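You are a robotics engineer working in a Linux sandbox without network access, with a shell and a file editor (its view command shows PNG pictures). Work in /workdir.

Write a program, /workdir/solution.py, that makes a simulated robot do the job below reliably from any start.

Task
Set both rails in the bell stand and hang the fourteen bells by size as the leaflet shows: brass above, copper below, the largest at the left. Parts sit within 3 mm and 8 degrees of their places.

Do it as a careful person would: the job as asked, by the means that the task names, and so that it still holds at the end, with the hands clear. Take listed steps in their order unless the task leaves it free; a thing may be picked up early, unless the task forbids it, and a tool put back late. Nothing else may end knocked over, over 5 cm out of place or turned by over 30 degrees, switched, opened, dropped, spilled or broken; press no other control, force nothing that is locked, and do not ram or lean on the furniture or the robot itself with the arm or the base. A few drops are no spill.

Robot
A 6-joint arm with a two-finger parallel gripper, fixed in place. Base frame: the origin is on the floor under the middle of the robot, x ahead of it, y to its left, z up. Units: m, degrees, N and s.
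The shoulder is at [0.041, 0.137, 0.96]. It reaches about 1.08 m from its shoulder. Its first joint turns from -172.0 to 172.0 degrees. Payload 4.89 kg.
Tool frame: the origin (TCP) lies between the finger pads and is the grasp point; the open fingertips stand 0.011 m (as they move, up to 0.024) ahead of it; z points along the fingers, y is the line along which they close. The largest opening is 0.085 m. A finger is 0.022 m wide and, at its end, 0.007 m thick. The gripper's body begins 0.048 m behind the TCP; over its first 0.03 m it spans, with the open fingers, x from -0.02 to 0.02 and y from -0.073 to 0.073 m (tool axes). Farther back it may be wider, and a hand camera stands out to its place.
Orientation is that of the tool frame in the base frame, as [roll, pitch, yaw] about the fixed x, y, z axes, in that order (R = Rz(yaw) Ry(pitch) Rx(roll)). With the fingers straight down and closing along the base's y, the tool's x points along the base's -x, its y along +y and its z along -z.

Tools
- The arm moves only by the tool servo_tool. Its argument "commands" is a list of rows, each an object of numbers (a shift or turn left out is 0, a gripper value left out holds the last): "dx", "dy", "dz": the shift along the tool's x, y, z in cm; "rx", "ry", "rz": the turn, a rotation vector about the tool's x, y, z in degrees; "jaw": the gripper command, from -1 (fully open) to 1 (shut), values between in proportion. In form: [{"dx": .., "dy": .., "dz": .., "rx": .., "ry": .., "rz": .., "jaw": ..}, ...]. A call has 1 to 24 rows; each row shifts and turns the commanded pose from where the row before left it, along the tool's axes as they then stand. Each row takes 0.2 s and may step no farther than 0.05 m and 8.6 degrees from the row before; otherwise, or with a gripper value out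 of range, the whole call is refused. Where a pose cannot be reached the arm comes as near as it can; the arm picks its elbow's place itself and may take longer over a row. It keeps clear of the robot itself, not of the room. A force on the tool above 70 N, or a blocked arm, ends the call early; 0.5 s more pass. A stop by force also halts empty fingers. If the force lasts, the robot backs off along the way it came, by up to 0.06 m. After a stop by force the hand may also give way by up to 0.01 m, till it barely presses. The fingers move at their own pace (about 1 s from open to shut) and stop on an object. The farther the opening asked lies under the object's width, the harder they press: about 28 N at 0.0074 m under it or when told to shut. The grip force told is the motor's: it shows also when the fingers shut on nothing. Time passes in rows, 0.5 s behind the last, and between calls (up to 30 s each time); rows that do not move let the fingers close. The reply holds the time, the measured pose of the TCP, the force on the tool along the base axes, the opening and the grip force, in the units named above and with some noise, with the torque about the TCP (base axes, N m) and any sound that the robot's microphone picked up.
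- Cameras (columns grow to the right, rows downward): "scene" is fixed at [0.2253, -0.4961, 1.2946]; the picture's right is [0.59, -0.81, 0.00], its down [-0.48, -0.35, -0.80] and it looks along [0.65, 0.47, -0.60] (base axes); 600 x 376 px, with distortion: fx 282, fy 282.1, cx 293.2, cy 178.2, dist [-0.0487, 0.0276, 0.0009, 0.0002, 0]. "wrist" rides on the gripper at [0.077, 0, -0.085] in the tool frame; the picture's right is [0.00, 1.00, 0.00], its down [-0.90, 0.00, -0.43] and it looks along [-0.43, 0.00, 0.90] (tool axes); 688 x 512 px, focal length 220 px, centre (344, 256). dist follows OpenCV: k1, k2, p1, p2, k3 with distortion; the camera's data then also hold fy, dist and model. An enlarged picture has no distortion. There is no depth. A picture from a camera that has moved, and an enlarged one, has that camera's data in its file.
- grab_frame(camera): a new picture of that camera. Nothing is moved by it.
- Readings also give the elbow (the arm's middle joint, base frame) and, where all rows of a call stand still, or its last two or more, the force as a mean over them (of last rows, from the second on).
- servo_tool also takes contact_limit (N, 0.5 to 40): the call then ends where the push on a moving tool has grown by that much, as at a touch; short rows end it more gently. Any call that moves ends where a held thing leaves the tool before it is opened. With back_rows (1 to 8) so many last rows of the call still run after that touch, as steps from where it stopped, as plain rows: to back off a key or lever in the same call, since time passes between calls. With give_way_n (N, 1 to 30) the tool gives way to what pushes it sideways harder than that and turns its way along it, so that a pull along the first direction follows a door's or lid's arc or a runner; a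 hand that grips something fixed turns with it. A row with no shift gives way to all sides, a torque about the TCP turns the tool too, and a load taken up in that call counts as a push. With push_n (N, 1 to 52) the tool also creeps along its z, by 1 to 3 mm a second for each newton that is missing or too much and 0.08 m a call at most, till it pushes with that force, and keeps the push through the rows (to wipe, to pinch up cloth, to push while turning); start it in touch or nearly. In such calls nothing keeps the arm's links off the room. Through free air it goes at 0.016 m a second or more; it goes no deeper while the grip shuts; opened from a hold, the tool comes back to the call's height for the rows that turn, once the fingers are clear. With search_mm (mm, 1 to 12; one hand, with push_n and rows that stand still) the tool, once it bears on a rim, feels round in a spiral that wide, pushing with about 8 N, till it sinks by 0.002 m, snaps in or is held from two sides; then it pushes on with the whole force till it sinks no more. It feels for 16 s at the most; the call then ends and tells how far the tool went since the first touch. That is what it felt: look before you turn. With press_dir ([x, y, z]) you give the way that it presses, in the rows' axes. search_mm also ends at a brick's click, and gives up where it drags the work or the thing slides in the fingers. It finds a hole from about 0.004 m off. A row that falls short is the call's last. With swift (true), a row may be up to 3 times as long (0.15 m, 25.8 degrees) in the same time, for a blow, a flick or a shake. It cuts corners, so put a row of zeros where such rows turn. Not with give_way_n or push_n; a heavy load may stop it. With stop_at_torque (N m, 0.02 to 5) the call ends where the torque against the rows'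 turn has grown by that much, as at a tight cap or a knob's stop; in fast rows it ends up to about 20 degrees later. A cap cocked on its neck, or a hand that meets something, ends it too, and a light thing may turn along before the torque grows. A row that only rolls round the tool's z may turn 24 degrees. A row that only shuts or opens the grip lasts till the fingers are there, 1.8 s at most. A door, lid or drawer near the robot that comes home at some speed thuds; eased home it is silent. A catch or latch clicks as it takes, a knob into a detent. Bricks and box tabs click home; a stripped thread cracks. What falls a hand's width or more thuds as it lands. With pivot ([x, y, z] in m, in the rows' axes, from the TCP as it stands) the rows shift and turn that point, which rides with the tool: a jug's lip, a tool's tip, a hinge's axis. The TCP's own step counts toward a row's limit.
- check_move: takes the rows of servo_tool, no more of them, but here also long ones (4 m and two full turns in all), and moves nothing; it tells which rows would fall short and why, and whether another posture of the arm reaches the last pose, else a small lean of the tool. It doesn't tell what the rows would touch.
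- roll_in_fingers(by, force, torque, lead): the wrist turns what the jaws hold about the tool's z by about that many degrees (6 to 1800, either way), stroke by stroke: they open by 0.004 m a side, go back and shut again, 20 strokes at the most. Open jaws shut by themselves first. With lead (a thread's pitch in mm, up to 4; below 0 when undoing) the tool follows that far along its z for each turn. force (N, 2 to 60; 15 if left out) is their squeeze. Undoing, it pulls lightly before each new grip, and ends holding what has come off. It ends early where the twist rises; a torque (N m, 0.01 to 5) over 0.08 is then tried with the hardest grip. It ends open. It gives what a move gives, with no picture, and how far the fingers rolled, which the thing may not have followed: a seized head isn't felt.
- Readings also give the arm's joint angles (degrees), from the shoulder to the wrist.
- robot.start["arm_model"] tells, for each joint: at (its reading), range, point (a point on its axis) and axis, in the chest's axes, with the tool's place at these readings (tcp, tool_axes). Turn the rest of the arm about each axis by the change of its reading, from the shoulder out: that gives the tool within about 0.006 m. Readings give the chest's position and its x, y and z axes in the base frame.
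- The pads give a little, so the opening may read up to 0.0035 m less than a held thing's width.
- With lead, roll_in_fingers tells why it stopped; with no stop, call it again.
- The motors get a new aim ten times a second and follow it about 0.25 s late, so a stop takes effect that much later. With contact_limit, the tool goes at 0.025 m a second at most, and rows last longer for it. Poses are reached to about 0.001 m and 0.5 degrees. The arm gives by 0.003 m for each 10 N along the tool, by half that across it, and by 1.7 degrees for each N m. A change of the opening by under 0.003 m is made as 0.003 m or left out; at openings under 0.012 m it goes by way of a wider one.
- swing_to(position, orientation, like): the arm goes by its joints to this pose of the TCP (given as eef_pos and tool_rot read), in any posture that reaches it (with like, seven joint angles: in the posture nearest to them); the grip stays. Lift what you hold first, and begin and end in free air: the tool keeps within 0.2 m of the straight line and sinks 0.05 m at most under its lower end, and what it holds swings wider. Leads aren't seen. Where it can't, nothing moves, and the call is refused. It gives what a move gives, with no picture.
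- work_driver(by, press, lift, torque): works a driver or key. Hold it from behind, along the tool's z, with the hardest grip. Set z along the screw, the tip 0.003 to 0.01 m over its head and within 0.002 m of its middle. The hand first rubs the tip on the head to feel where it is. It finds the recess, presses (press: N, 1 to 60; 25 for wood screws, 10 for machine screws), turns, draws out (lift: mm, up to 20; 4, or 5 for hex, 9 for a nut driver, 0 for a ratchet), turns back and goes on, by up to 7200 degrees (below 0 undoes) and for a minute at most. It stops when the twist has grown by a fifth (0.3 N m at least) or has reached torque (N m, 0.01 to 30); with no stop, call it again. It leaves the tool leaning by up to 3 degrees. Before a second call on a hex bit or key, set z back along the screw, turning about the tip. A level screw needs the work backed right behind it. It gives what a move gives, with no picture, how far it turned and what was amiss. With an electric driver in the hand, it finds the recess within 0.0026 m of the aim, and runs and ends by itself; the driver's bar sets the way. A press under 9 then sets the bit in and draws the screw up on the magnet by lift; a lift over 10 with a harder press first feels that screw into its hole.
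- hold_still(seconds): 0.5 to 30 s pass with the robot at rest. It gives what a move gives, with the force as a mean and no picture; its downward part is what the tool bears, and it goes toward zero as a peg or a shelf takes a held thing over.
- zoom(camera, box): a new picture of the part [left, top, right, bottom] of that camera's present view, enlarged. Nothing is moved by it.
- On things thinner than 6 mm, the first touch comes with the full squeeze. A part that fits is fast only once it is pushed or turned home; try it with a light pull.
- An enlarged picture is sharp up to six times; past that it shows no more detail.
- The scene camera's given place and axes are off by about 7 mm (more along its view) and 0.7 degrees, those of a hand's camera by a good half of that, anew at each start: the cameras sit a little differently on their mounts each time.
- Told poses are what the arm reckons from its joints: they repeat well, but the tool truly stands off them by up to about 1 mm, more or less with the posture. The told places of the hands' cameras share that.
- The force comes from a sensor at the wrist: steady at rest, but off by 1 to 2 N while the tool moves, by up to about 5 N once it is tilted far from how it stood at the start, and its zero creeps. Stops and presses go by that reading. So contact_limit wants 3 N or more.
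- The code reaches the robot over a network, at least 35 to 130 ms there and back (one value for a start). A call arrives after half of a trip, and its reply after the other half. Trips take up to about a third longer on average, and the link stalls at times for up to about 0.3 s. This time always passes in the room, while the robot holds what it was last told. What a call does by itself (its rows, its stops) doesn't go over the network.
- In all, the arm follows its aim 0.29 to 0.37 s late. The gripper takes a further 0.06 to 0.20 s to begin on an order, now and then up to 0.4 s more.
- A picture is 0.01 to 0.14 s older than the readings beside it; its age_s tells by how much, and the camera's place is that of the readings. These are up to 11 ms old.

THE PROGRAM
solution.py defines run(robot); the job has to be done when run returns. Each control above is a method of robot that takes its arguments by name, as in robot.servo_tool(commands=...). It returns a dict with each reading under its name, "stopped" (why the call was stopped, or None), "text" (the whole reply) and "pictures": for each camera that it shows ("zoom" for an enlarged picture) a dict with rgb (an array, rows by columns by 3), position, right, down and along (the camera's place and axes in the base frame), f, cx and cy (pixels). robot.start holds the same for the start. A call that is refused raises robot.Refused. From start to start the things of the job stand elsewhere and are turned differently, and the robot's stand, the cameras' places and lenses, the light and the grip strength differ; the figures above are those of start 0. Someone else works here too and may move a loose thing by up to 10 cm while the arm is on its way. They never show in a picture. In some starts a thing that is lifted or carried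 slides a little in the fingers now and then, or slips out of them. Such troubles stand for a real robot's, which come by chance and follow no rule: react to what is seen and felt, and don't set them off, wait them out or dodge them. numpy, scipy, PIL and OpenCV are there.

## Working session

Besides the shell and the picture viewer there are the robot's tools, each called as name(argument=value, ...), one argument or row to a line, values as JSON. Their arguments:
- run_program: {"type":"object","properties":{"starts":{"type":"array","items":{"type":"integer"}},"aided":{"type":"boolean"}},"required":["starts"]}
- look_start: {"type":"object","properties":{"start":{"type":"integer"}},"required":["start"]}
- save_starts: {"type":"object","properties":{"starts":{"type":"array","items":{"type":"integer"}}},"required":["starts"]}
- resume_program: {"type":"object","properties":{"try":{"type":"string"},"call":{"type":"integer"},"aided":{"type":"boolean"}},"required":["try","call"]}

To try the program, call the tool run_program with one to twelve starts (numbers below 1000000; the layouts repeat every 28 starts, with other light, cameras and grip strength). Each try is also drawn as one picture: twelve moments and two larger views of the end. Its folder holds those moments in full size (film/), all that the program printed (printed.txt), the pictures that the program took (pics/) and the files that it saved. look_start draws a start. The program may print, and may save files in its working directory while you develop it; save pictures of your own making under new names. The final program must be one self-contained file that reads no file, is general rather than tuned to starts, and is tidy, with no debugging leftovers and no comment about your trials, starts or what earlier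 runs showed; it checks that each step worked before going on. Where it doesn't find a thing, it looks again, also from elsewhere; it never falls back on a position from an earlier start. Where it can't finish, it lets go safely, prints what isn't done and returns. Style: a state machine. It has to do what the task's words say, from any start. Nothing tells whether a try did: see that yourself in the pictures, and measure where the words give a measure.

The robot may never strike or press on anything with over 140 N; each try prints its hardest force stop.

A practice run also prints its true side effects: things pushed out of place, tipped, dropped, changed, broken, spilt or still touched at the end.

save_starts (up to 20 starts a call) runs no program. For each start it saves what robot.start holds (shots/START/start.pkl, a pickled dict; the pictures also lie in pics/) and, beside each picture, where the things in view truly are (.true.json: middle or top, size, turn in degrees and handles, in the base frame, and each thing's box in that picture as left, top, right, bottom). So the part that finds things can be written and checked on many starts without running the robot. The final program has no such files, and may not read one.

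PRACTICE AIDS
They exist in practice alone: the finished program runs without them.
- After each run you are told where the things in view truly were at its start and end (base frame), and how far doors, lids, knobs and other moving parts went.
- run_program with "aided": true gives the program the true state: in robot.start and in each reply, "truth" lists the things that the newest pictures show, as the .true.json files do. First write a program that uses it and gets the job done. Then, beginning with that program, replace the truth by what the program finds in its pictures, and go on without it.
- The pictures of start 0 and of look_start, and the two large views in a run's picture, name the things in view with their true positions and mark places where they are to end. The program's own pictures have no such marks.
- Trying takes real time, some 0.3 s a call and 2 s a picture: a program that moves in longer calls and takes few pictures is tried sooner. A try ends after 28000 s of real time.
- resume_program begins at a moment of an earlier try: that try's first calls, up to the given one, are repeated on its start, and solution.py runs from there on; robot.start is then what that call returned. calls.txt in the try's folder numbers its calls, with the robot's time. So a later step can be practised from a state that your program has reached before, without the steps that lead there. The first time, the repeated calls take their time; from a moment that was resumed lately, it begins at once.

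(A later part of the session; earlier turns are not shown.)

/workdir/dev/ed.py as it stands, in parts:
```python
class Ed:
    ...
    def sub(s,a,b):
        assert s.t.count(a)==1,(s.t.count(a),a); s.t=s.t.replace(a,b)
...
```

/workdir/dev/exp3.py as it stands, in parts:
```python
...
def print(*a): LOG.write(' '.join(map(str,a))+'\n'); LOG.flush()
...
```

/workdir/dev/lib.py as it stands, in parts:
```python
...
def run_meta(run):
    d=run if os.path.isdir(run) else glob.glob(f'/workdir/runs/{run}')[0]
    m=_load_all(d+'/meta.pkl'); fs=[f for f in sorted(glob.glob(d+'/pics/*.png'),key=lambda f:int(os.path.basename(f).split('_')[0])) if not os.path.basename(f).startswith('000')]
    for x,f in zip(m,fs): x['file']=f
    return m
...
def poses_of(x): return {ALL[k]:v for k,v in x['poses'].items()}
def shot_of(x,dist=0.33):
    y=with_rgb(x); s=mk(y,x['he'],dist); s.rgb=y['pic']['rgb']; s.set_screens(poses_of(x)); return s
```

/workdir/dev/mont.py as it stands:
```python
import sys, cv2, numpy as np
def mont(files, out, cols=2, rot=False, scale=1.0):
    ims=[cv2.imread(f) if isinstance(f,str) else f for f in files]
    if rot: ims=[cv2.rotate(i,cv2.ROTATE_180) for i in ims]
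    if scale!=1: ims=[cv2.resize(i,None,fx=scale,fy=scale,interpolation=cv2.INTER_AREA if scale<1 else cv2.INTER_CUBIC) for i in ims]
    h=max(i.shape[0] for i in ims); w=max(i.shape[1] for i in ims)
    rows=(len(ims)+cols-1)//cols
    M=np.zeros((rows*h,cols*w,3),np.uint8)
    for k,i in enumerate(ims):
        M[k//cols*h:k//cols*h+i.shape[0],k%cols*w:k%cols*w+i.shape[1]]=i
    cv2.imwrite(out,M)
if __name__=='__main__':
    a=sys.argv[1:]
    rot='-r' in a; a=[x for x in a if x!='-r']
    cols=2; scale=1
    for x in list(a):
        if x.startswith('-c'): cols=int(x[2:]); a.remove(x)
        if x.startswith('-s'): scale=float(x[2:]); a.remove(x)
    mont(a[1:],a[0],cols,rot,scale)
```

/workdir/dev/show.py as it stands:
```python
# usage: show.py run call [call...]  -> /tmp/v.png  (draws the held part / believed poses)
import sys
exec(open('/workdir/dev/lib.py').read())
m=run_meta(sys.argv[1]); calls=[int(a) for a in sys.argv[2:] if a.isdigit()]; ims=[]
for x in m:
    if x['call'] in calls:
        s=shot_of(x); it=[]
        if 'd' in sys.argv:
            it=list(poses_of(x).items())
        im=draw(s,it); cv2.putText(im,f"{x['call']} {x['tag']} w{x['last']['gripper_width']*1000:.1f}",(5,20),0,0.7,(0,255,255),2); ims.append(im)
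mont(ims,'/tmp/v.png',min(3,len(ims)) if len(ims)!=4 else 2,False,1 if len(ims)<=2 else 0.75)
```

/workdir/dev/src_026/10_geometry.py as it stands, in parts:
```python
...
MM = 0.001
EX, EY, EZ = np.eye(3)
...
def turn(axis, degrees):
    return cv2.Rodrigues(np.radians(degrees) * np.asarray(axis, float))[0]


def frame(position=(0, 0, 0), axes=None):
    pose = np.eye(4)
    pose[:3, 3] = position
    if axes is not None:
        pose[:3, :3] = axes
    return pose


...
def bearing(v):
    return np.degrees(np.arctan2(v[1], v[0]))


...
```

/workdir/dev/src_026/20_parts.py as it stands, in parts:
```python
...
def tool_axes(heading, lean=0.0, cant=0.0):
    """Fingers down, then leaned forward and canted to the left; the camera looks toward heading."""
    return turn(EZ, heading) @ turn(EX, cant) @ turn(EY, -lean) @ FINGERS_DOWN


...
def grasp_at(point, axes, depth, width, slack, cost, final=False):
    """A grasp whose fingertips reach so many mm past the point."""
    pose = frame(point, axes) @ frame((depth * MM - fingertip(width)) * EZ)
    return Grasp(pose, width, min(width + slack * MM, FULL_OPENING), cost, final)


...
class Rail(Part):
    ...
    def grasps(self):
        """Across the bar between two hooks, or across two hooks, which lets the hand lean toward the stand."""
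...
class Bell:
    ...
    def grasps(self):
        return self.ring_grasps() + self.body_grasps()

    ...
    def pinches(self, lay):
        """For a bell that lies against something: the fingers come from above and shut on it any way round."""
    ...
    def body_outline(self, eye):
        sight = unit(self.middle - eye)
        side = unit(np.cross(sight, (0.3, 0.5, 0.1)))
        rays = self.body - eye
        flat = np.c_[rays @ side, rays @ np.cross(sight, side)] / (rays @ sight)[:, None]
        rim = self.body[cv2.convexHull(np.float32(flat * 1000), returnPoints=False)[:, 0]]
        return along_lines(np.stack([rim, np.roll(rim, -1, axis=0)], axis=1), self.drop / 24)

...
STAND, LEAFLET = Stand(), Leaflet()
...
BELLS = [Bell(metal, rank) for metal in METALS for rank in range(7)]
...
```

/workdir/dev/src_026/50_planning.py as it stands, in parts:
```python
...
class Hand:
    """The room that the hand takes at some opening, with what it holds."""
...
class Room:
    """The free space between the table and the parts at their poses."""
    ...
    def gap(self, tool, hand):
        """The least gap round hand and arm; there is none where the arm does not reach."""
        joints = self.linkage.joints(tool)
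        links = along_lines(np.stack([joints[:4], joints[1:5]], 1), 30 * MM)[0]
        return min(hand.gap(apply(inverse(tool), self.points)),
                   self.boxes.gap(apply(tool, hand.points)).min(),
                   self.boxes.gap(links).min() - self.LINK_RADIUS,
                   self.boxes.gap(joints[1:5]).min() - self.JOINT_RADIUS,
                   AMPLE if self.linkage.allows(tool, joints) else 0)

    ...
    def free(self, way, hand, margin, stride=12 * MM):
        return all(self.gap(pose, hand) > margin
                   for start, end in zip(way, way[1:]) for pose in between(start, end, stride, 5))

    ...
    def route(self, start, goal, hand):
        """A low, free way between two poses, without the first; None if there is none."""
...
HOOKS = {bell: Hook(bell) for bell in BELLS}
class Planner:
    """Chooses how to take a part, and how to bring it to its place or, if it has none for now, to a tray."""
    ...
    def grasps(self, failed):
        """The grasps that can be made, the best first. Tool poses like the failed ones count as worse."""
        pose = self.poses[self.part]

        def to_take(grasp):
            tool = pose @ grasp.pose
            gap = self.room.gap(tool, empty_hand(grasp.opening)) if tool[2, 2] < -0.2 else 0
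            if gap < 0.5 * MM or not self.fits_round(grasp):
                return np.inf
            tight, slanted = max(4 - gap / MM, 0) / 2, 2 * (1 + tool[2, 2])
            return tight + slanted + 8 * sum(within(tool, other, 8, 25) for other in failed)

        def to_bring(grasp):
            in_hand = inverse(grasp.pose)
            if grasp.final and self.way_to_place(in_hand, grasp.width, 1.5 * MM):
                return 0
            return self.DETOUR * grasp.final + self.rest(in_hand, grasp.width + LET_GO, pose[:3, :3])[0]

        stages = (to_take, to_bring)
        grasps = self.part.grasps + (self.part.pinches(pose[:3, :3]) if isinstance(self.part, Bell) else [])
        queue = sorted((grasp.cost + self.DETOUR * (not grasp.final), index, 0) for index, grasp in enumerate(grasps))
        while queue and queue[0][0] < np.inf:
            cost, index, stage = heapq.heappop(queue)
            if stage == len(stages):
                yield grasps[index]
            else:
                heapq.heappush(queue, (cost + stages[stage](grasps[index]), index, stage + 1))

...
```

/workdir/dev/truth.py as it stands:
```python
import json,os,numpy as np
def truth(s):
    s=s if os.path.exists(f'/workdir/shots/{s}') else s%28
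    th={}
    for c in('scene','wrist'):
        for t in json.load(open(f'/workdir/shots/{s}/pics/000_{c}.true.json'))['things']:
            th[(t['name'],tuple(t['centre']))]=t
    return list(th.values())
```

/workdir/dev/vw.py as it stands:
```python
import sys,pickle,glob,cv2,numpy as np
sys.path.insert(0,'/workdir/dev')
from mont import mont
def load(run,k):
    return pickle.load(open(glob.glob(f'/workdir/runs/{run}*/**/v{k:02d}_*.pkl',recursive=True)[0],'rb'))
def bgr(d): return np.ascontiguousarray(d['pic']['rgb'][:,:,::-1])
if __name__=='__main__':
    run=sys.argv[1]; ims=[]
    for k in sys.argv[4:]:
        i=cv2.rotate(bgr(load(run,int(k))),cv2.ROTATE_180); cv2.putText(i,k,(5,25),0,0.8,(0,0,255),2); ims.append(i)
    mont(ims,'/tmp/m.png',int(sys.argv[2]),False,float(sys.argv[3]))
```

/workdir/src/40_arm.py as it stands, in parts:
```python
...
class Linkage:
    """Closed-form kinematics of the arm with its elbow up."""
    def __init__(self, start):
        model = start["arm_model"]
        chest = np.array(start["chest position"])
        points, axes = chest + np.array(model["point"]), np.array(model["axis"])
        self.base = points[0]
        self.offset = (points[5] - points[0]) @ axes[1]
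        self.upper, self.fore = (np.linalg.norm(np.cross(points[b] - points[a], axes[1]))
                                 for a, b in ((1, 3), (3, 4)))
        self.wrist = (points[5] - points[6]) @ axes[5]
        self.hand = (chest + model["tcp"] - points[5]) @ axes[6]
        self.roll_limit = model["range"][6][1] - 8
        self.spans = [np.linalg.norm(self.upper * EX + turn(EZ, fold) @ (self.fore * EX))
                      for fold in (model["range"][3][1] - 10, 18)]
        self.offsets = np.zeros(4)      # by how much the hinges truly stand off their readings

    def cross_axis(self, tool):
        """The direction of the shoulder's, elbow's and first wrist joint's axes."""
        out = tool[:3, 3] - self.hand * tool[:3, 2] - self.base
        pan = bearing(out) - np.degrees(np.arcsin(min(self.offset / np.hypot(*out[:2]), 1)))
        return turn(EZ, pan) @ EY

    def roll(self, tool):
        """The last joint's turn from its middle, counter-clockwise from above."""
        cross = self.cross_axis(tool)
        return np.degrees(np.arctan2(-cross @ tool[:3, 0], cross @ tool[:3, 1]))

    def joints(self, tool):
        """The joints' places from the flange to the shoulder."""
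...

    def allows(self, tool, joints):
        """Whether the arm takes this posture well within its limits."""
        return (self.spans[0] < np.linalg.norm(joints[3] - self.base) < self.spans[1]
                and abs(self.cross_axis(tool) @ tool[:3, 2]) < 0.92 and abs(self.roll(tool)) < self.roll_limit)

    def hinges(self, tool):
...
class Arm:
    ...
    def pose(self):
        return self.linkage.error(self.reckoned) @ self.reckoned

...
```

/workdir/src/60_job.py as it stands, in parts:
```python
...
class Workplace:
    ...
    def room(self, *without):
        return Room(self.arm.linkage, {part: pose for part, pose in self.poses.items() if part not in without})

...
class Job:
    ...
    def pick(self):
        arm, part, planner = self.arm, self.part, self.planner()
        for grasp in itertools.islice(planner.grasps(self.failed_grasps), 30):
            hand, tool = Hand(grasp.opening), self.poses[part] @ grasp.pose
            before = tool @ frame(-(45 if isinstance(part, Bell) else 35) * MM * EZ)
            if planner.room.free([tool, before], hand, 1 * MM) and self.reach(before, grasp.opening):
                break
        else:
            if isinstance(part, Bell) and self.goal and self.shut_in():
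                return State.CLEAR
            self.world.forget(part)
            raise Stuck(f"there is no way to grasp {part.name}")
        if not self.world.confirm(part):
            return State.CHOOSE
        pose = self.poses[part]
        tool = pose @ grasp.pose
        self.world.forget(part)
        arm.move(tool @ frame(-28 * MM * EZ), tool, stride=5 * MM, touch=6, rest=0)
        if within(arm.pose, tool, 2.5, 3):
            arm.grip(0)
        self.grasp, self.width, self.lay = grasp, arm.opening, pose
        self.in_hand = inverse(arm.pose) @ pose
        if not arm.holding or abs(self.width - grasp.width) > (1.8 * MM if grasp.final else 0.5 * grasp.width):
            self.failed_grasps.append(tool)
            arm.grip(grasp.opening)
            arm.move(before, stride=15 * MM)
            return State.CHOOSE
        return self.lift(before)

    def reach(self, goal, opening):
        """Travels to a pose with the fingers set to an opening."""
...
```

```bash
cd /workdir && cat src/20_parts.py
```

```text
# ------------------------------------------------------------------ the hand

FULL_OPENING = 85 * MM
FINGERS_DOWN = np.diag([-1.0, 1.0, -1.0])


def tool_axes(heading, lean=0.0, cant=0.0):
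    """Fingers down, then leaned forward and canted to the left; the camera looks toward heading."""
    return turn(EZ, heading) @ turn(EX, cant) @ turn(EY, -lean) @ FINGERS_DOWN


def fingertip(opening):
    """How far the fingertips stand ahead of the TCP; they swing on links."""
    return np.sqrt((57.15 * MM) ** 2 - (opening / 2 - 4.9 * MM) ** 2) - 32.9 * MM


def hand_boxes(opening):
    """Fingers, links, body, and last the camera, in the tool frame."""
    half, tip = opening / 2 / MM, fingertip(opening) / MM
    boxes = []
    for side in (1, -1):
        boxes += [box((-11, 11), (side * half, side * (half + 7.5)), (tip - 38, tip - 2)),
                  box((-9, 9), (side * half, side * (half + 7.5)), (tip - 10, tip)),
                  box((-8, 8), (side * (half + 2), side * (half + 14)), (tip - 45, tip - 8)),
                  box((-19, 19), (side * (half + 1), side * (half + 17)), (tip - 64, tip - 40)),
                  box((-13, 13), (side * (half + 2), side * (half + 34)), (tip - 64, tip - 42)),
                  box((-19, 19), (side * 7, side * (half + 18)), (-75, tip - 60)),
                  box((-14, 14), (side * 7, side * (45 + 0.6 * half)), (-60, tip - 58))]
    boxes += [box((-20, 20), (-64 - 0.22 * half, 64 + 0.22 * half), (-100, -50)),
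              box((-39, 39), (-43, 43), (-200, -86)),
              box((-56, -30), (-20, 20), (-127, -87)),
              box((30, 100), (-16, 16), (-126, -78))]
    return np.array(boxes)


class Pads:
    """The borders of both finger pads that the wrist camera sees against the room."""

    def __init__(self, opening):
        half, tip = opening / 2 / MM, fingertip(opening) / MM
        lines = np.array([[(-11, half, tip - 24), (-11, half, tip - 4)],
                          [(-7.5, half, tip), (7.5, half, tip)],
                          [(10.2, half + 1, tip - 1.6), (10.2, half + 6.5, tip - 1.6)]]) * MM
        self.edges = along_lines(np.r_[lines, lines * (1, -1, 1)], 0.5 * MM)
        self.solids = hand_boxes(opening)[:-1]

    def outline(self, eye):
        return self.edges


@dataclass
class Grasp:
    """A tool pose in a part's frame, the part's width there, and the opening to come with."""

    pose: np.ndarray
    width: float
    opening: float
    cost: float
    final: bool = False     # whether the part can go to its place in this grasp


def grasp_at(point, axes, depth, width, slack, cost, final=False):
    """A grasp whose fingertips reach so many mm past the point."""
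    pose = frame(point, axes) @ frame((depth * MM - fingertip(width)) * EZ)
    return Grasp(pose, width, min(width + slack * MM, FULL_OPENING), cost, final)


# ------------------------------------------------------------------ the parts

class Part:
    """A thing made of boxes. In its own frame x points to the back and y to the left."""

    def __init__(self, name, solids, edges):
        self.name, self.solids, self.edges = name, np.array(solids), edges
        self.shape = Boxes((np.eye(4), self.solids))
        self.skin = np.r_[along_lines([line for solid in solids for line in box_edges(solid)], 6 * MM)[0],
                          box_corners(self.solids)]

    def unhidden(self, eye, points, directions):
        seen = ~self.shape.hide(eye, points, -0.2 * MM)
        return points[seen], directions[seen]

    def outline(self, eye):
        """The edge points that can be seen from the eye, with the edges' directions."""
        return self.unhidden(eye, *self.edges)


class Tray(Part):
    """Origin: on the table under the middle."""

    FELT = 6.0

    def __init__(self, name, x, y, rim, height, battens=()):
        solids = [box((-x, x), (-y, y), (0, self.FELT)), *battens]
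        for side in (1, -1):
            solids += [box((side * x, side * (x - rim)), (-y, y), (0, height)),
                       box((-x, x), (side * y, side * (y - rim)), (0, height))]
        borders = [box((-x + inset, x - inset), (-y + inset, y - inset), (0, height)) for inset in (0, rim)]
        tops = [line for solid in (*borders, *battens) for line in box_edges(solid, axes=[0, 1])
                if line[0][2] == solid[1, 2]]
        super().__init__(name, solids, along_lines(tops, 8 * MM))
        self.spots = around(((x - 35) // 25 * 25, (y - 35) // 25 * 25, 0), 25) + self.FELT * MM * EZ


class Leaflet(Part):
    """Origin: the middle of the sheet's lower edge. It leans back."""

    def __init__(self):
        half, back, top, steps = 212, 148, 267, 8
        corners = np.array([(0, half, 1), (back, half, top), (back, -half, top), (0, -half, 1)]) * MM
        solids = [box((back * i / steps - 2, back), (-half, half), (top * i / steps, top * (i + 1) / steps))
                  for i in range(steps)]
        super().__init__("the leaflet", solids, along_lines(np.stack([corners, np.roll(corners, 1, 0)], 1), 8 * MM))


class Stand(Part):
    """Origin: on the table under the middle of the board."""

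    BOARD = box((-71, 71), (-219.1, 219.1), (2, 20))
    POSTS = {"brass": (50.4, 211.2), "copper": (-14.6, 111.2)}     # x and top, mm
    SLOT_DEPTH = 26.2

    def __init__(self):
        solids, shafts, crowns = [self.BOARD], [], []
        for (x, top), side in itertools.product(self.POSTS.values(), (1, -1)):
            floor = top - self.SLOT_DEPTH
            inner, end, lip, outer = (side * y for y in (191.3, 205.4, 208.5, 212.4))
            solids.append(box((x - 14.8, x + 14.8), (inner, outer), (20, floor)))
            shafts += box_edges(solids[-1], axes=[2])
            solids.append(box((x - 15.4, x + 15.4), (end, outer), (floor, top - 4.5)))
            solids.append(box((x - 15.4, x + 15.4), (lip, outer), (floor, top)))
            crowns += [[(x - 15.4, y, top), (x + 15.4, y, top)] for y in (lip, outer)]
            for way in (1, -1):
                wall, rim, face = (x + way * d for d in (8.3, 11.3, 15.4))
                solids.append(box((wall, face), (inner, end), (floor, top - 4.5)))
                solids.append(box((rim, face), (inner, end), (floor, top)))
                crowns += [[(at, inner, top), (at, end, top)] for at in (rim, face)]
                crowns += [[(face, y, floor), (face, y, top)] for y in (inner, outer)]
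                crowns += [[(rim, inner, top), (face, inner, top)],
                           [(face, lip, top), (face, outer, top)],
                           [(wall, inner, floor), (wall, inner, top - 4.5)]]
        super().__init__("the stand", solids, joined(
            along_lines(box_edges(self.BOARD), 8 * MM), along_lines(shafts, 6 * MM),
            along_lines(np.array(crowns) * MM, 2 * MM)))

    def seat(self, metal):
        """Where the rail for this metal's bells belongs."""
        x, top = self.POSTS[metal]
        return frame(np.array([x, 0, top - self.SLOT_DEPTH]) * MM + Rail.BAR[1, 2] * EZ)


class Rail(Part):
    """Origin: the middle of the bar. The hooks point to the front."""

    BAR = box((-7.9, 7.9), (-204.9, 204.9), (-10.9, 10.9))
    HOOK = np.array([(-8, 0, -1.9), (-26.6, 0, -5.0), (-41.4, 0, 3.4)]) * MM       # root, bend, tip
    HOOK_RADIUS = 1.3 * MM
    PITCH = 56 * MM
    HOOKS = HOOK + np.arange(3, -4, -1)[:, None, None] * PITCH * EY                # from the left
    middle = np.zeros(3)

    def __init__(self):
        super().__init__("a rail", [self.BAR], joined(along_lines(box_edges(self.BAR, axes=[1]), 12 * MM),
                                                      along_lines(box_edges(self.BAR, axes=[0, 2]), 3 * MM)))
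        self.bare = Part("a bar", [self.BAR], along_lines(box_edges(self.BAR * (1, 0.8, 1), axes=[1]), 12 * MM))
        self.look_alikes = ([frame(shift * way) for shift in np.diag([3 * MM, self.PITCH, 3 * MM]) for way in (1, -1)]
                            + [frame(axes=turn(EY, roll)) for roll in (10, -10, 90, -90, 180)])
        self.wires = along_lines([hook[i:i + 2] for hook in self.HOOKS for i in (0, 1)], 3 * MM)
        self.skin = np.concatenate([self.skin, self.HOOKS[:, 2] - self.HOOK_RADIUS * EX] +
                                   [self.wires[0] + self.HOOK_RADIUS * way for way in (EY, -EY, EZ, -EZ)])

    @cached_property
    def grasps(self):
        """Across the bar between two hooks, or across two hooks, which lets the hand lean toward the stand."""
        grasps, over_hooks = [], self.PITCH + 2 * self.HOOK_RADIUS
        for y, flip in itertools.product(np.array([0.5, -0.5, 1.5, -1.5]) * self.PITCH, (0, 180)):
            lopsided = 3 * (abs(y) > self.PITCH)
            for roll, lean, (depth, slack) in itertools.product((0, 90, 180, 270), (0, 20, -20),
                                                                ((7, 16), (2, 16), (2, 8), (-2, 8))):
                width = 2 * self.BAR[1, 2 if roll % 180 else 0]
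                cost = lopsided + abs(lean) / 20 + ((7 - depth) / 5) ** 2 + (16 - slack) / 8
                grasps.append(grasp_at(y * EY, turn(EY, roll) @ tool_axes(90 + flip, lean), depth, width, slack, cost,
                                       final=roll == 0))
            for lean, (x, z, depth) in itertools.product(range(-180, 180, 10),
                                                         ((-27, -2, 13), (-27, -2, 9), (-27, -2, 5), (-40, 2, 4))):
                cost = lopsided + 3 + abs(lean - 20) / 40 + (13 - depth) / 2
                grasps.append(grasp_at((x * MM, y, z * MM), tool_axes(flip, lean), depth, over_hooks, 14, cost,
                                       final=depth > 5 and abs(lean) < 60))
        return grasps

    def outline(self, eye):
        _, bends, tips = self.HOOKS.transpose(1, 0, 2)
        across = unit(np.cross(tips - bends, tips - eye))
        caps = tips + self.HOOK_RADIUS * unit(np.cross(tips - eye, across))
        return self.unhidden(eye, *joined(self.edges, wire_outline(eye, *self.wires, self.HOOK_RADIUS),
                                          (caps, across)))


class Bell:
    """Origin: the middle of the ring. x goes through the ring, the body hangs along -z."""

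    RING, WIRE, BEAD = 8.9 * MM, 1.7 * MM, 0.45 * MM

    def __init__(self, metal, rank):
        self.metal, self.rank = metal, rank
        self.name = f"{metal} bell {rank + 1}"
        self.size = ((48 if metal == "brass" else 46) - 4 * rank) * MM
        self.height = 0.95 * self.size
        self.drop = self.height + 10.5 * MM     # from the ring's middle to the mouth
        self.middle = (0.45 * self.height - self.drop) * EZ
        if metal == "brass":
            section = circle(36)
            profile = [(1.01, 0.0), (0.97, 0.06), (0.5, 0.82), (0.43, 0.93), (0.12, 1.0)]
            self.beads = np.r_[self.level(circle(30), 0.924, 0.137), self.level(circle(15), 0.5, 0.827)]
        else:
            section = np.array([(1, 1), (-1, 1), (-1, -1), (1, -1)]) * (0.7, 1)
            profile = [(1.015, 0.0), (0.62, 0.91), (0.56, 1.0)]
        levels = np.array([self.level(section, wide, high) for wide, high in profile])
        self.body = levels.reshape(-1, 3)
        core = np.r_[0.275 * self.size * section.max(0), 0.42 * self.height]
        self.solids = np.array([[self.middle - core, self.middle + core]])
        angles = np.radians(np.arange(-60, 241, 12))
        self.ring = self.RING * np.c_[0 * angles, np.cos(angles), np.sin(angles)]
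        self.ring_directions = np.c_[0 * angles, -np.sin(angles), np.cos(angles)]
        loops = [low + (high - low) * share for low, high in zip(levels, levels[1:])
                 for share in np.linspace(0, 1, int((high - low)[0, 2] / (6 * MM)) + 1, endpoint=False)]
        lines = np.concatenate([np.stack([loop, np.roll(loop, 1, axis=0)], 1) for loop in (*loops, levels[-1])])
        self.skin = np.r_[along_lines(lines, 5 * MM)[0], self.ring * (1 + self.WIRE / self.RING)]
        self.shoulders = along_lines(lines[lines[:, 0, 2] > -25 * MM], 2 * MM)[0]
        changes = ((3 * MM, EZ, 0), (0, EZ, 15), (0, EZ, 45), (0, EX, 7), (0, EY, 7))
        self.look_alikes = [frame(self.middle + shift * way * EZ, turn(axis, angle * way)) @ frame(-self.middle)
                            for shift, axis, angle in changes for way in (1, -1)]

    def level(self, section, wide, high):
        """Points round the body, at these shares of its width and height."""
        return np.insert(section * wide * self.size / 2, 2, high * self.height - self.drop, axis=1)

    def likenesses(self, steps):
        """The other bells that differ from this one by so many steps at most, in size or metal."""
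        return [other for other in BELLS if 0 < abs(other.rank - self.rank) + (other.metal != self.metal) <= steps]

    @cached_property
    def grasps(self):
        return self.ring_grasps() + self.body_grasps()

    def ring_grasps(self):
        """By the ring's rims, which leaves its hole free for the hook, or flat on the ring."""
        grasps, across = [], 2 * (self.RING + self.WIRE)
        for flip, lean in itertools.product((0, 180), range(-110, 111, 11)):
            above = 5 * MM * min((lean / 70) ** 2, 1) * EZ
            for cant, (depth, slack) in itertools.product((0, 15, -15, 30, -30), ((10, 13), (7, 13), (5, 9), (3, 7))):
                cost = abs(lean - 22) / 30 + abs(cant) / 15 + ((10 - depth) / 3.5) ** 2
                grasps.append(grasp_at(above, tool_axes(flip, lean, cant), depth, across, slack, cost, final=True))
            for depth in (7, 3):
                grasps.append(grasp_at(above, tool_axes(flip + 90, lean), depth, 2 * self.WIRE, 13,
                                       2 + abs(lean) / 60 + (7 - depth) / 3))
        fingers = Boxes((np.eye(4), hand_boxes(across - 2.5 * MM)))
        return [grasp for grasp in grasps
                if not grasp.final or fingers.gap(apply(inverse(grasp.pose), self.shoulders)).min() > 0.3 * MM]

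    def body_grasps(self):
        """Across the lip, or round the flanks, down which a cone is apt to slide."""
        grasps, lip, cone = [], (1 * MM - self.drop) * EZ, self.metal == "brass"
        for heading, lean in itertools.product(range(0, 360, 15), range(-180, 180, 15)):
            axes = tool_axes(heading, lean)
            width = np.ptp(self.body @ axes[:, 1])
            cost = abs(lean) / 90 + (0 if cone else abs(wrapped(heading, 90)) / 4)
            for aside, (depth, slack) in itertools.product((0, 5, -5), ((8, 10), (5, 8), (2, 5))):
                grasps.append(grasp_at(lip + aside * MM * axes[:, 0], axes, depth, width, slack,
                                       2 + cost + abs(aside) / 10 + ((8 - depth) / 3) ** 2))
            for depth in (9, 3):
                grasps.append(grasp_at(self.middle, axes, depth, width, 8,
                                       (12 if cone else 4) + cost + (9 - depth) / 3))
        return grasps

    def pinches(self, lay):
        """For a bell that lies against something: the fingers come from above and shut on it any way round."""
        grasps = []
        for heading, lean in itertools.product(range(-150, 151, 10), (0, 12, 24)):
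            axes = lay.T @ tool_axes(heading, lean)
            x, y, z = ((self.skin - self.middle) @ axes).T / MM
            askew = abs(axes[2, 1]) * np.hypot(*axes[:2, 1])
            for aside, depth in itertools.product((0, 4, -4, 8, -8), (8, 4, 1)):
                held = y[(abs(x - aside) < 13) & (z < depth + 2)] * MM
                point = self.middle + axes @ (aside * MM, (held.min() + held.max()) / 2, 0)
                grasps.append(grasp_at(point, axes, depth, np.ptp(held), 8,
                                       20 + 8 * askew + abs(aside) / 4 + (8 - depth) / 2))
        return grasps

    def body_outline(self, eye):
        sight = unit(self.middle - eye)
        side = unit(np.cross(sight, (0.3, 0.5, 0.1)))
        rays = self.body - eye
        flat = np.c_[rays @ side, rays @ np.cross(sight, side)] / (rays @ sight)[:, None]
        rim = self.body[cv2.convexHull(np.float32(flat * 1000), returnPoints=False)[:, 0]]
        return along_lines(np.stack([rim, np.roll(rim, -1, axis=0)], axis=1), self.drop / 24)

    def ring_outline(self, eye):
        points, directions = wire_outline(eye, self.ring, self.ring_directions, self.WIRE)
        cores = self.ring - eye
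        missed_by = (cores ** 2).sum(1) - (unit(points - eye) @ cores.T) ** 2
        seen = missed_by.min(1) > (0.9 * self.WIRE) ** 2
        return points[seen], directions[seen]

    def bead_outline(self, eye):
        """Two thin beads show on a brass bell from nearby; the lower one looks like the lip of a smaller bell."""
        outward = unit(self.beads * (1, 1, 0)) + 0.32 * EZ
        beads = self.beads[(outward * unit(eye - self.beads)).sum(1) > 0.25]
        return wire_outline(eye, beads, unit(np.cross(EZ, beads)), self.BEAD)

    def outline(self, eye):
        beads = [self.bead_outline(eye)] if self.metal == "brass" and np.linalg.norm(eye) < 0.265 else []
        return joined(self.body_outline(eye), self.ring_outline(eye), *beads)


METALS = ("brass", "copper")
STAND, LEAFLET = Stand(), Leaflet()
RAILS = [Rail(), Rail()]
BELLS = [Bell(metal, rank) for metal in METALS for rank in range(7)]
BELL_TRAYS = [Tray("a bell tray", 142.5, 97.5, 5, 13.6) for _ in METALS]
RAIL_TRAY = Tray("the rail tray", 65, 215, 5, 10, [box((-44, 60), (y - 8, y + 8), (6, 18)) for y in (140, -140)])
```

```bash
cd /workdir && export OMP_NUM_THREADS=1 && python dev/show.py 027_start1003 131 137 139 141 d; sed -n 119,128p runs/027_start1003/log.txt | cut -c1-150; python - <<'E'
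import pickle,numpy as np
s=pickle.load(open('/workdir/shots/23/start.pkl','rb'))
for k,v in s['arm_model'].items(): print(k,v)
exec(open('/workdir/dev/lib.py').read())
L=Linkage(s); print(L.__dict__)
E
cat dev/t46.py | head -20; sed -n 128,136p runs/027_start1003/calls.txt | cut -c1-200
```

```text
PICK brass bell 3 call 128 t 245.3 real 419 cpu 53
    confirm 131 brass bell 3 sup 0.78 [0.7 -0.4 0.2 | -0.8 0.5 1.7] 
    grasp cost 4.0 final True w 0.0/21.2 (-0.0019 -0.0023 -0.0035 | 32 -19 169) CHOOSE
SEARCH brass bell 3 call 135 t 260.4 real 432 cpu 55
    refresh 141 the leaflet sup 0.00 [0.0 0.0 0.0 | 0.0 0.0 0.0] 
    refresh 141 brass bell 5 sup 0.58 [-0.0 0.3 0.5 | -0.8 -0.4 1.2] 
    refresh 141 brass bell 6 sup 0.51 [0.0 0.2 0.3 | -0.7 0.8 0.2] 
    searched brass bell 3 (0.9772 0.5965 0.7864 | -0 1 153)
PICK brass bell 3 call 141 t 266.8 real 439 cpu 56
    STUCK PICK there is no way to grasp brass bell 3
at [18.13, 6.0, 0.0, 94.8, 100.79, 90.0, 18.14]
range [[-170.0, 170.0], [-95.0, 112.0], [0.0, 0.0], [2.0, 164.0], [-66.0, 273.0], [-170.0, 170.0], [-175.0, 175.0]]
point [[0.06, 0.0, 0.0], [0.0171, 0.1312, 0.0], [0.0171, 0.1312, 0.0], [0.1001, 0.0205, 0.4227], [0.466, 0.1403, 0.3492], [0.4265, 0.261, 0.3492], [0.5215, 0.2921, 0.2491]]
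axis [[0.0, 0.0, 1.0], [-0.3111, 0.9504, 0.0], [0.0, 0.0, 0.0], [-0.3111, 0.9504, 0.0], [0.3111, -0.9504, 0.0], [-0.9504, -0.3111, 0.0003], [-0.0003, -0.0001, -1.0]]
slides [False, False, False, False, False, False, False]
tcp [0.5215, 0.2921, 0.1071]
tool_axes [[-1.0, 0.0002, 0.0003], [0.0002, 1.0, -0.0001], [-0.0003, -0.0001, -1.0]]
{'base': array([ 0.0602, -0.0002,  0.96  ]), 'offset': 0.13403625000000002, 'upper': 0.4250392293722455, 'fore': 0.3919741860664833, 'wrist': 0.09999323999999998, 'hand': 0.24206839, 'roll_limit': 167.0, 'spans': [0.18659049462565422, 0.8069712020564483], 'offsets': array([0., 0., 0., 0.])}
# routes that failed in runs
exec(open('/workdir/dev/lib.py').read())
import re
from scipy.optimize import least_squares
for run in sys.argv[1:]:
    m=run_meta(run); L=Linkage(pickle.load(open('shots/1/start.pkl','rb')))
    E=np.array([x['last']['elbow'] for x in m]); L.base=least_squares(lambda p:np.linalg.norm(E-p[:3],axis=1)-p[3],[0,0,0.96,0.42]).x[:3]
    for l in open(f'runs/{run}/log.txt'):
        c=re.match(r'[A-Z_]+ .* call (\d+)',l)
        if c: call=int(c[1])
        if 'no route' in l:
            a,b=[frame(np.array(p.split(),float),Rotation.from_euler('xyz',np.array(r.split(),float),degrees=True).as_matrix()) for p,r in re.findall(r'\((.*?) \| (.*?)\)',l)]
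            x=[x for x in m if x['call']<=call][-1]; room=Room(L,poses_of(x)); w=room.route(a,b,Hand(0.03))
            print(run,call,round(L.roll(a)),round(L.roll(b)),w and [round(L.roll(p)) for p in w])
128 245.3 s zoom
129 251.1 s servo_tool
130 252.4 s servo_tool
131 252.4 s zoom
132 255.2 s servo_tool
133 256.8 s servo_tool
134 258.7 s servo_tool
135 260.4 s servo_tool
136 262.3 s servo_tool
```

View /tmp/v.png

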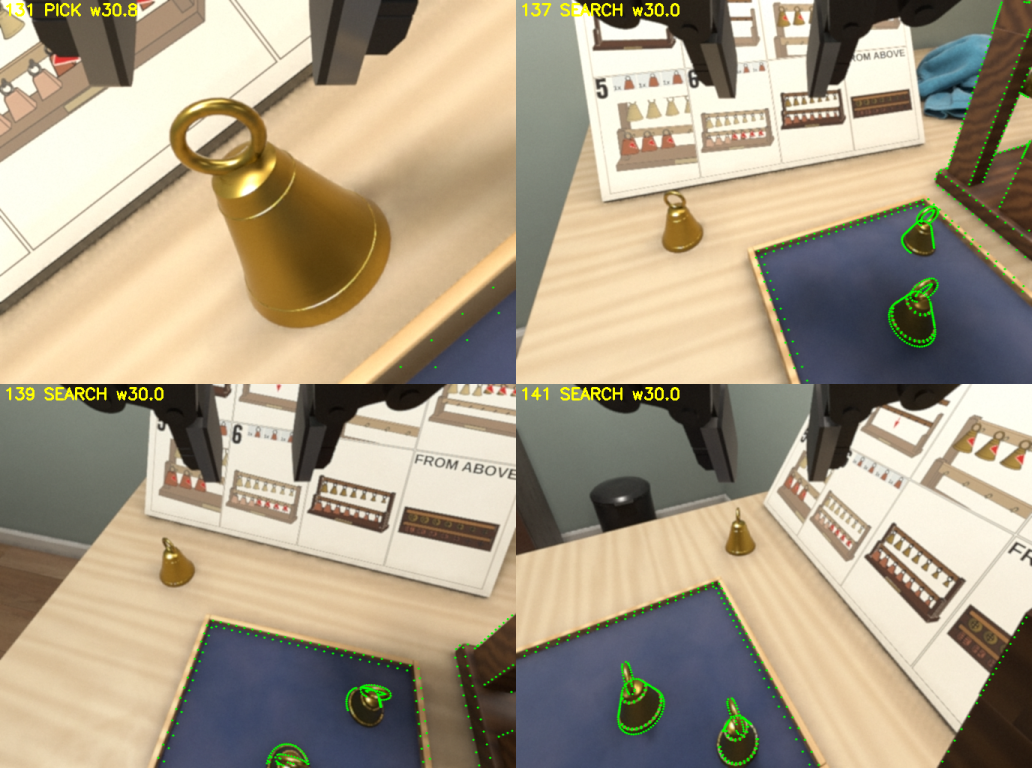

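```bash
cd /workdir && export OMP_NUM_THREADS=1 && cp -r src dev/src_027 && cat dev/mkresume.py && cat > dev/t53.py <<'E'
# grasp coverage for far upright bells
exec(open('/workdir/dev/lib.py').read())
from scipy.optimize import least_squares
m=run_meta('027_start1003'); L=Linkage(pickle.load(open('shots/23/start.pkl','rb')))
E=np.array([x['last']['elbow'] for x in m]); L.base=least_squares(lambda p:np.linalg.norm(E-p[:3],axis=1)-p[3],[0,0,0.96,0.42]).x[:3]; print(L.base)
x=[x for x in m if x['call']==141][0]; P=poses_of(x); here=shot_of(x).tool
for bell,pts in ((BELLS[2],[(0.975,0.50),(0.975,0.55),(0.977,0.596),(0.98,0.615)]),(BELLS[7],[(0.98,-0.45),(1.0,-0.5),(1.02,-0.52)])):
  for px,py in pts:
    out=[]; t=time.time()
    for yaw in range(3,180,30):
        P[bell]=frame((px,py,P[STAND][2,3]+bell.drop),turn(EZ,yaw)); pl=Planner(L,P,bell,HOOKS[bell]); r='-'
        for g in itertools.islice(pl.grasps([]),30):
            tool=P[bell]@g.pose; before=tool@frame(-45*MM*EZ)
            if pl.room.free([tool,before],Hand(g.opening),1*MM) and Room(L,P).route(here,before,Hand(g.opening)):
                sp=np.linalg.norm(L.joints(tool)[3]-L.base)
                r='%.0f%s/w%.0f/%.0f'%(g.cost,'F'*g.final,g.width*1000,2*np.degrees(np.arccos(min(sp/(L.upper+L.fore),1)))); break
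        out.append(r)
    print(bell.name,px,py,'%.3f'%np.hypot(px-L.base[0],py-L.base[1]),out,'%.0fs'%(time.time()-t),flush=True)
  del P[bell]
E
python dev/t53.py
```

```text
# mkresume.py RUN CALL [places...]: writes /tmp/resume.py, which restores the program's state at that call
exec(open('/workdir/dev/lib.py').read())
import re,base64
d,c=sys.argv[1],int(sys.argv[2]); only=sys.argv[3:]
m=[x for x in run_meta(d) if x['call']<=c]; n=int(d.split('start')[1]); s=pickle.load(open('/workdir/shots/%d/start.pkl'%(n if os.path.exists(f'/workdir/shots/{n}') else n%28),'rb'))
s['pictures']={'wrist':{k:v for k,v in s['pictures']['wrist'].items() if k!='rgb'}}
off=np.radians(np.array(re.search(r'calib \[.*?\] \[(.*?)\]',open(f'/workdir/runs/{d}/log.txt').read())[1].split(),float))
D=dict(start=s,pairs=[(x['last'],x['pic']) for x in m[:40]],he=m[-1]['he'],off=off,poses=m[-1]['poses'],only=only)
open('/tmp/resume.py','w').write('''
import base64
_D=_pk.loads(base64.b64decode(%r))
def run(robot):
    global _R
    _R=_Rec(robot); _D['start']['pictures']['wrist']['rgb']=np.zeros((512,688,3)); _R.start=_D['start']
    j=_R.job=Job(_R); a=j.arm
    for a.reading,p in _D['pairs']: a.learn_mount(a.told_camera(p))
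    a.mount_error=nudged(np.eye(4),_D['he']); a.linkage.offsets=_D['off']; a.reading=_R.hold_still(seconds=0.5)
    j.world.poses={_ALL[k]:v for k,v in _D['poses'].items()}
    j.filled={s for s in SEATS.values() if s.occupant(j.poses)}
    j.filled|={h for h in HOOKS.values() if h.seat in j.filled and h.bell in j.poses and h.holds(j.poses[h.bell],j.poses,4,8)}
    if _D['only']: j.places=[p for p in j.places if p.name in _D['only']]; j.review=lambda:State.DONE
    for p in j.places:
        if isinstance(p,Hook) and p.bell not in j.poses: j.world.last_seen[p.bell]=apply(a.pose,(0,0,0.1))
    j.survey=lambda:State.CHOOSE
    try: j.run()
    except Exception: log(_tb.format_exc()); print('EXC',_tb.format_exc()[-600:])
'''%base64.b64encode(pickle.dumps(D)))
[ 0.0601 -0.      0.9602]
brass bell 3 0.975 0.5 1.043 ['1F/w21/21', '2F/w21/18', '6F/w21/21', '3/w3/23', '4/w3/20', '4F/w21/25'] 4s
brass bell 3 0.975 0.55 1.068 ['-', '-', '-', '-', '-', '-'] 14s
brass bell 3 0.977 0.596 1.094 ['-', '-', '-', '-', '-', '-'] 13s
brass bell 3 0.98 0.615 1.107 ['-', '-', '-', '-', '-', '-'] 13s
copper bell 1 0.98 -0.45 1.024 ['1F/w21/21', '3/w3/30', '3/w3/42', '3/w3/35', '1F/w21/30', '1F/w21/42'] 1s
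copper bell 1 1.0 -0.5 1.065 ['14/w57/19', '14/w52/20', '3/w3/21', '14/w52/20', '14/w57/19', '1F/w21/21'] 5s
copper bell 1 1.02 -0.52 1.092 ['-', '-', '-', '-', '-', '-'] 11s
```

```bash
cd /workdir && export OMP_NUM_THREADS=1 && grep -n "allows\|spans" src/*.py && PYTHONPATH=dev python - <<'E'
from ed import Ed
with Ed('src/40_arm.py') as e:
    e.sub('''        self.spans = [np.linalg.norm(self.upper * EX + turn(EZ, fold) @ (self.fore * EX))
                      for fold in (model["range"][3][1] - 10, 18)]
''','''        self.longest, self.shortest = (np.linalg.norm(self.upper * EX + turn(EZ, fold) @ (self.fore * EX))
                                       for fold in np.add(model["range"][3], (1, -10)))
''')
    e.sub('''    def allows(self, tool, joints):
        """Whether the arm takes this posture well within its limits."""
        return (self.spans[0] < np.linalg.norm(joints[3] - self.base) < self.spans[1]
                and abs(self.cross_axis(tool) @ tool[:3, 2]) < 0.92 and abs(self.roll(tool)) < self.roll_limit)
''','''    def spare_reach(self, tool, joints):
        """How much farther the arm could stretch; nothing where another joint is near its limit."""
        span = np.linalg.norm(joints[3] - self.base)
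        wrist_free = abs(self.cross_axis(tool) @ tool[:3, 2]) < 0.92 and abs(self.roll(tool)) < self.roll_limit
        return max(self.longest - span, 0) if wrist_free and span > self.shortest else 0
''')
with Ed('src/50_planning.py') as e:
    e.sub('''"""The least gap round hand and arm; there is none where the arm does not reach."""''','''"""The least gap round hand and arm; the end of the arm's reach counts as a wall."""''')
    e.sub('''AMPLE if self.linkage.allows(tool, joints) else 0)''','''self.linkage.spare_reach(tool, joints))''')
    e.sub('''self.part.pinches(pose[:3, :3])''','''self.part.pinches(pose)''')
with Ed('src/20_parts.py') as e:
    e.span('''    def pinches(self, lay):''','''    def body_outline(self, eye):''','''    def pinches(self, pose):
        """Last resorts, in which the fingers shut on the bell any way round.

        They come from above for a bell that lies against something, and along the stretched arm for one far out.
        """
        grasps, outward = [], bearing(pose[:3, 3]) + np.arange(-6, 37, 7)
        ways = [*itertools.product([(self.middle, 20)], range(-150, 151, 10), (0, 12, 24)),
                *itertools.product([(0 * EZ, 10), (self.middle, 24)], outward, (46, 58, 70))]
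        for (centre, cost), heading, lean in ways:
            axes = pose[:3, :3].T @ tool_axes(heading, lean)
            x, y, z = ((self.skin - centre) @ axes).T / MM
            askew = abs(axes[2, 1]) * np.hypot(*axes[:2, 1])
            for aside, depth in itertools.product((0, 4, -4, 8, -8), (8, 4, 1, -2)):
                held = y[(abs(x - aside) < 13) & (z < depth + 2)] * MM
                if len(held):
                    point = centre + axes @ (aside * MM, (held.min() + held.max()) / 2, 0)
                    grasps.append(grasp_at(point, axes, depth, np.ptp(held), 8,
                                           cost + 8 * askew + abs(aside) / 4 + (8 - depth) / 2))
        return grasps

''')
with Ed('src/60_job.py') as e:
    e.sub('''        if not arm.holding or abs(self.width - grasp.width) > (1.8 * MM if grasp.final else 0.5 * grasp.width):''',
    '''        if not (arm.holding and grasp.matches(self.width)):''')
with Ed('src/20_parts.py') as e:
    e.sub('''    final: bool = False     # whether the part can go to its place in this grasp
''','''    final: bool = False     # whether the part can go to its place in this grasp

    def matches(self, width):
        """Whether fingers that have shut to this width hold the part as meant. A ring may turn flat between them."""
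        if self.final:
            return abs(width - self.width) < 1.8 * MM
        return abs(width - self.width) < 0.5 * self.width or width < self.width < 22 * MM
''')
E
grep -n -A3 "def pinches" src/20_parts.py; grep -n -B3 "def body_outline" src/20_parts.py; python dev/t53.py
```

```text
src/10_geometry.py:113:    """Lower and upper corner of a box that is given by three spans in mm."""
src/10_geometry.py:161:    spans = lines[:, 1] - lines[:, 0]
src/10_geometry.py:162:    lengths = np.linalg.norm(spans, axis=1) + 1e-12
src/10_geometry.py:167:    return lines[which, 1] - spans[which] * short[:, None], unit(spans[which])
src/40_arm.py:27:        self.spans = [np.linalg.norm(self.upper * EX + turn(EZ, fold) @ (self.fore * EX))
src/40_arm.py:53:    def allows(self, tool, joints):
src/40_arm.py:55:        return (self.spans[0] < np.linalg.norm(joints[3] - self.base) < self.spans[1]
src/50_planning.py:55:                   AMPLE if self.linkage.allows(tool, joints) else 0)
284:    def pinches(self, pose):
285-        """Last resorts, in which the fingers shut on the bell any way round.
286-
287-        They come from above for a bell that lies against something, and along the stretched arm for one far out.
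301-                                           cost + 8 * askew + abs(aside) / 4 + (8 - depth) / 2))
302-        return grasps
303-
304:    def body_outline(self, eye):
[ 0.0601 -0.      0.9602]
brass bell 3 0.975 0.5 1.043 ['1F/w21/21', '1F/w21/17', '6F/w21/21', '3/w3/23', '3/w3/18', '4F/w21/25'] 4s
brass bell 3 0.975 0.55 1.068 ['14/w20/22', '14/w21/22', '14/w16/22', '14/w7/22', '14/w3/22', '14/w13/23'] 11s
brass bell 3 0.977 0.596 1.094 ['-', '-', '-', '-', '-', '16/w10/8'] 16s
brass bell 3 0.98 0.615 1.107 ['-', '-', '-', '-', '-', '-'] 17s
copper bell 1 0.98 -0.45 1.024 ['1F/w21/21', '3/w3/30', '3/w3/42', '3/w3/35', '1F/w21/30', '1F/w21/42'] 1s
copper bell 1 1.0 -0.5 1.065 ['2F/w21/12', '4/w3/7', '3/w3/21', '3/w3/12', '5F/w21/7', '1F/w21/21'] 1s
copper bell 1 1.02 -0.52 1.092 ['12/w29/10', '12/w21/11', '4/w3/11', '12/w20/11', '12/w29/10', '3F/w21/7'] 5s
```

```bash
cd /workdir && export OMP_NUM_THREADS=1 && PYTHONPATH=dev python - <<'E'
from ed import Ed
with Ed('src/20_parts.py') as e:
    e.sub('np.arange(-6, 37, 7)','np.arange(-4, 21, 6)')
    e.sub('(46, 58, 70)','(48, 60, 70)')
with Ed('dev/mkresume.py') as e:
    e.sub("    j.world.poses={","    j.world.stand_support=0.62; j.world.poses={")
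E
python dev/t53.py | sed -n 3,4p; python dev/mkresume.py 027_start1003 141 "brass bell 3" && dev/build.sh /tmp/resume.py
```

```text
brass bell 3 0.975 0.55 1.068 ['-', '-', '17/w4/29', '17/w2/29', '-', '-'] 15s
brass bell 3 0.977 0.596 1.094 ['17/w3/7', '-', '-', '-', '-', '17/w3/6'] 14s
2097 solution.py
```

resume_program(
  try="027_start1003",
  call=141,
)

```text
start 1003: the program ran to its end; ended at 446 s after 106 calls; force stops 0; side effects: none; picture: runs/028_start1003/film.png
truly, at the start (base frame, m): bell stand middle [0.885, 0.083, 0.845], turned -89.0 degrees; hook rail middle [0.657, 0.094, 0.769], turned -89.0 degrees; hook rail middle [0.74, 0.04, 0.767], turned -85.0 degrees; brass cone bell middle [0.739, 0.507, 0.779], turned 98.0 degrees; brass cone bell middle [0.69, 0.397, 0.778], turned -90.0 degrees; brass cone bell middle [0.973, 0.499, 0.77], turned -116.0 degrees; brass cone bell middle [0.746, 0.391, 0.774], turned 6.0 degrees; brass cone bell middle [0.83, 0.442, 0.772], turned -90.0 degrees; brass cone bell middle [0.885, 0.387, 0.77], turned -90.0 degrees; brass cone bell middle [0.669, 0.521, 0.768], turned -129.0 degrees; copper cow bell middle [0.885, -0.317, 0.779], turned -90.0 degrees; copper cow bell middle [0.69, -0.217, 0.777], turned -90.0 degrees; copper cow bell middle [0.8, -0.209, 0.775], turned -22.0 degrees; copper cow bell middle [0.83, -0.262, 0.773], turned -90.0 degrees; copper cow bell middle [0.885, -0.207, 0.771], turned -90.0 degrees; copper cow bell middle [0.709, -0.282, 0.769], turned 154.0 degrees
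truly, at the end (base frame, m): bell stand middle [0.885, 0.083, 0.845], turned -89.0 degrees; hook rail middle [0.853, 0.083, 0.836], turned -89.0 degrees; hook rail middle [0.917, 0.084, 0.936], turned -89.0 degrees; brass cone bell middle [0.908, 0.251, 0.902], turned 90.0 degrees; brass cone bell middle [0.909, 0.195, 0.904], turned -92.0 degrees; brass cone bell middle [0.909, 0.14, 0.906], turned -90.0 degrees; brass cone bell middle [0.746, 0.391, 0.774], turned 6.0 degrees; brass cone bell middle [0.83, 0.442, 0.772], turned -90.0 degrees; brass cone bell middle [0.885, 0.387, 0.77], turned -90.0 degrees; brass cone bell middle [0.669, 0.521, 0.768], turned -129.0 degrees; copper cow bell middle [0.885, -0.317, 0.779], turned -90.0 degrees; copper cow bell middle [0.69, -0.217, 0.777], turned -90.0 degrees; copper cow bell middle [0.8, -0.209, 0.775], turned -22.0 degrees; copper cow bell middle [0.83, -0.262, 0.773], turned -90.0 degrees; copper cow bell middle [0.885, -0.207, 0.771], turned -90.0 degrees; copper cow bell middle [0.709, -0.282, 0.769], turned 154.0 degrees
CARRY: the stand is not to be seen
CARRY: the stand is not to be seen
Both rails are set and all fourteen bells hang.
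```

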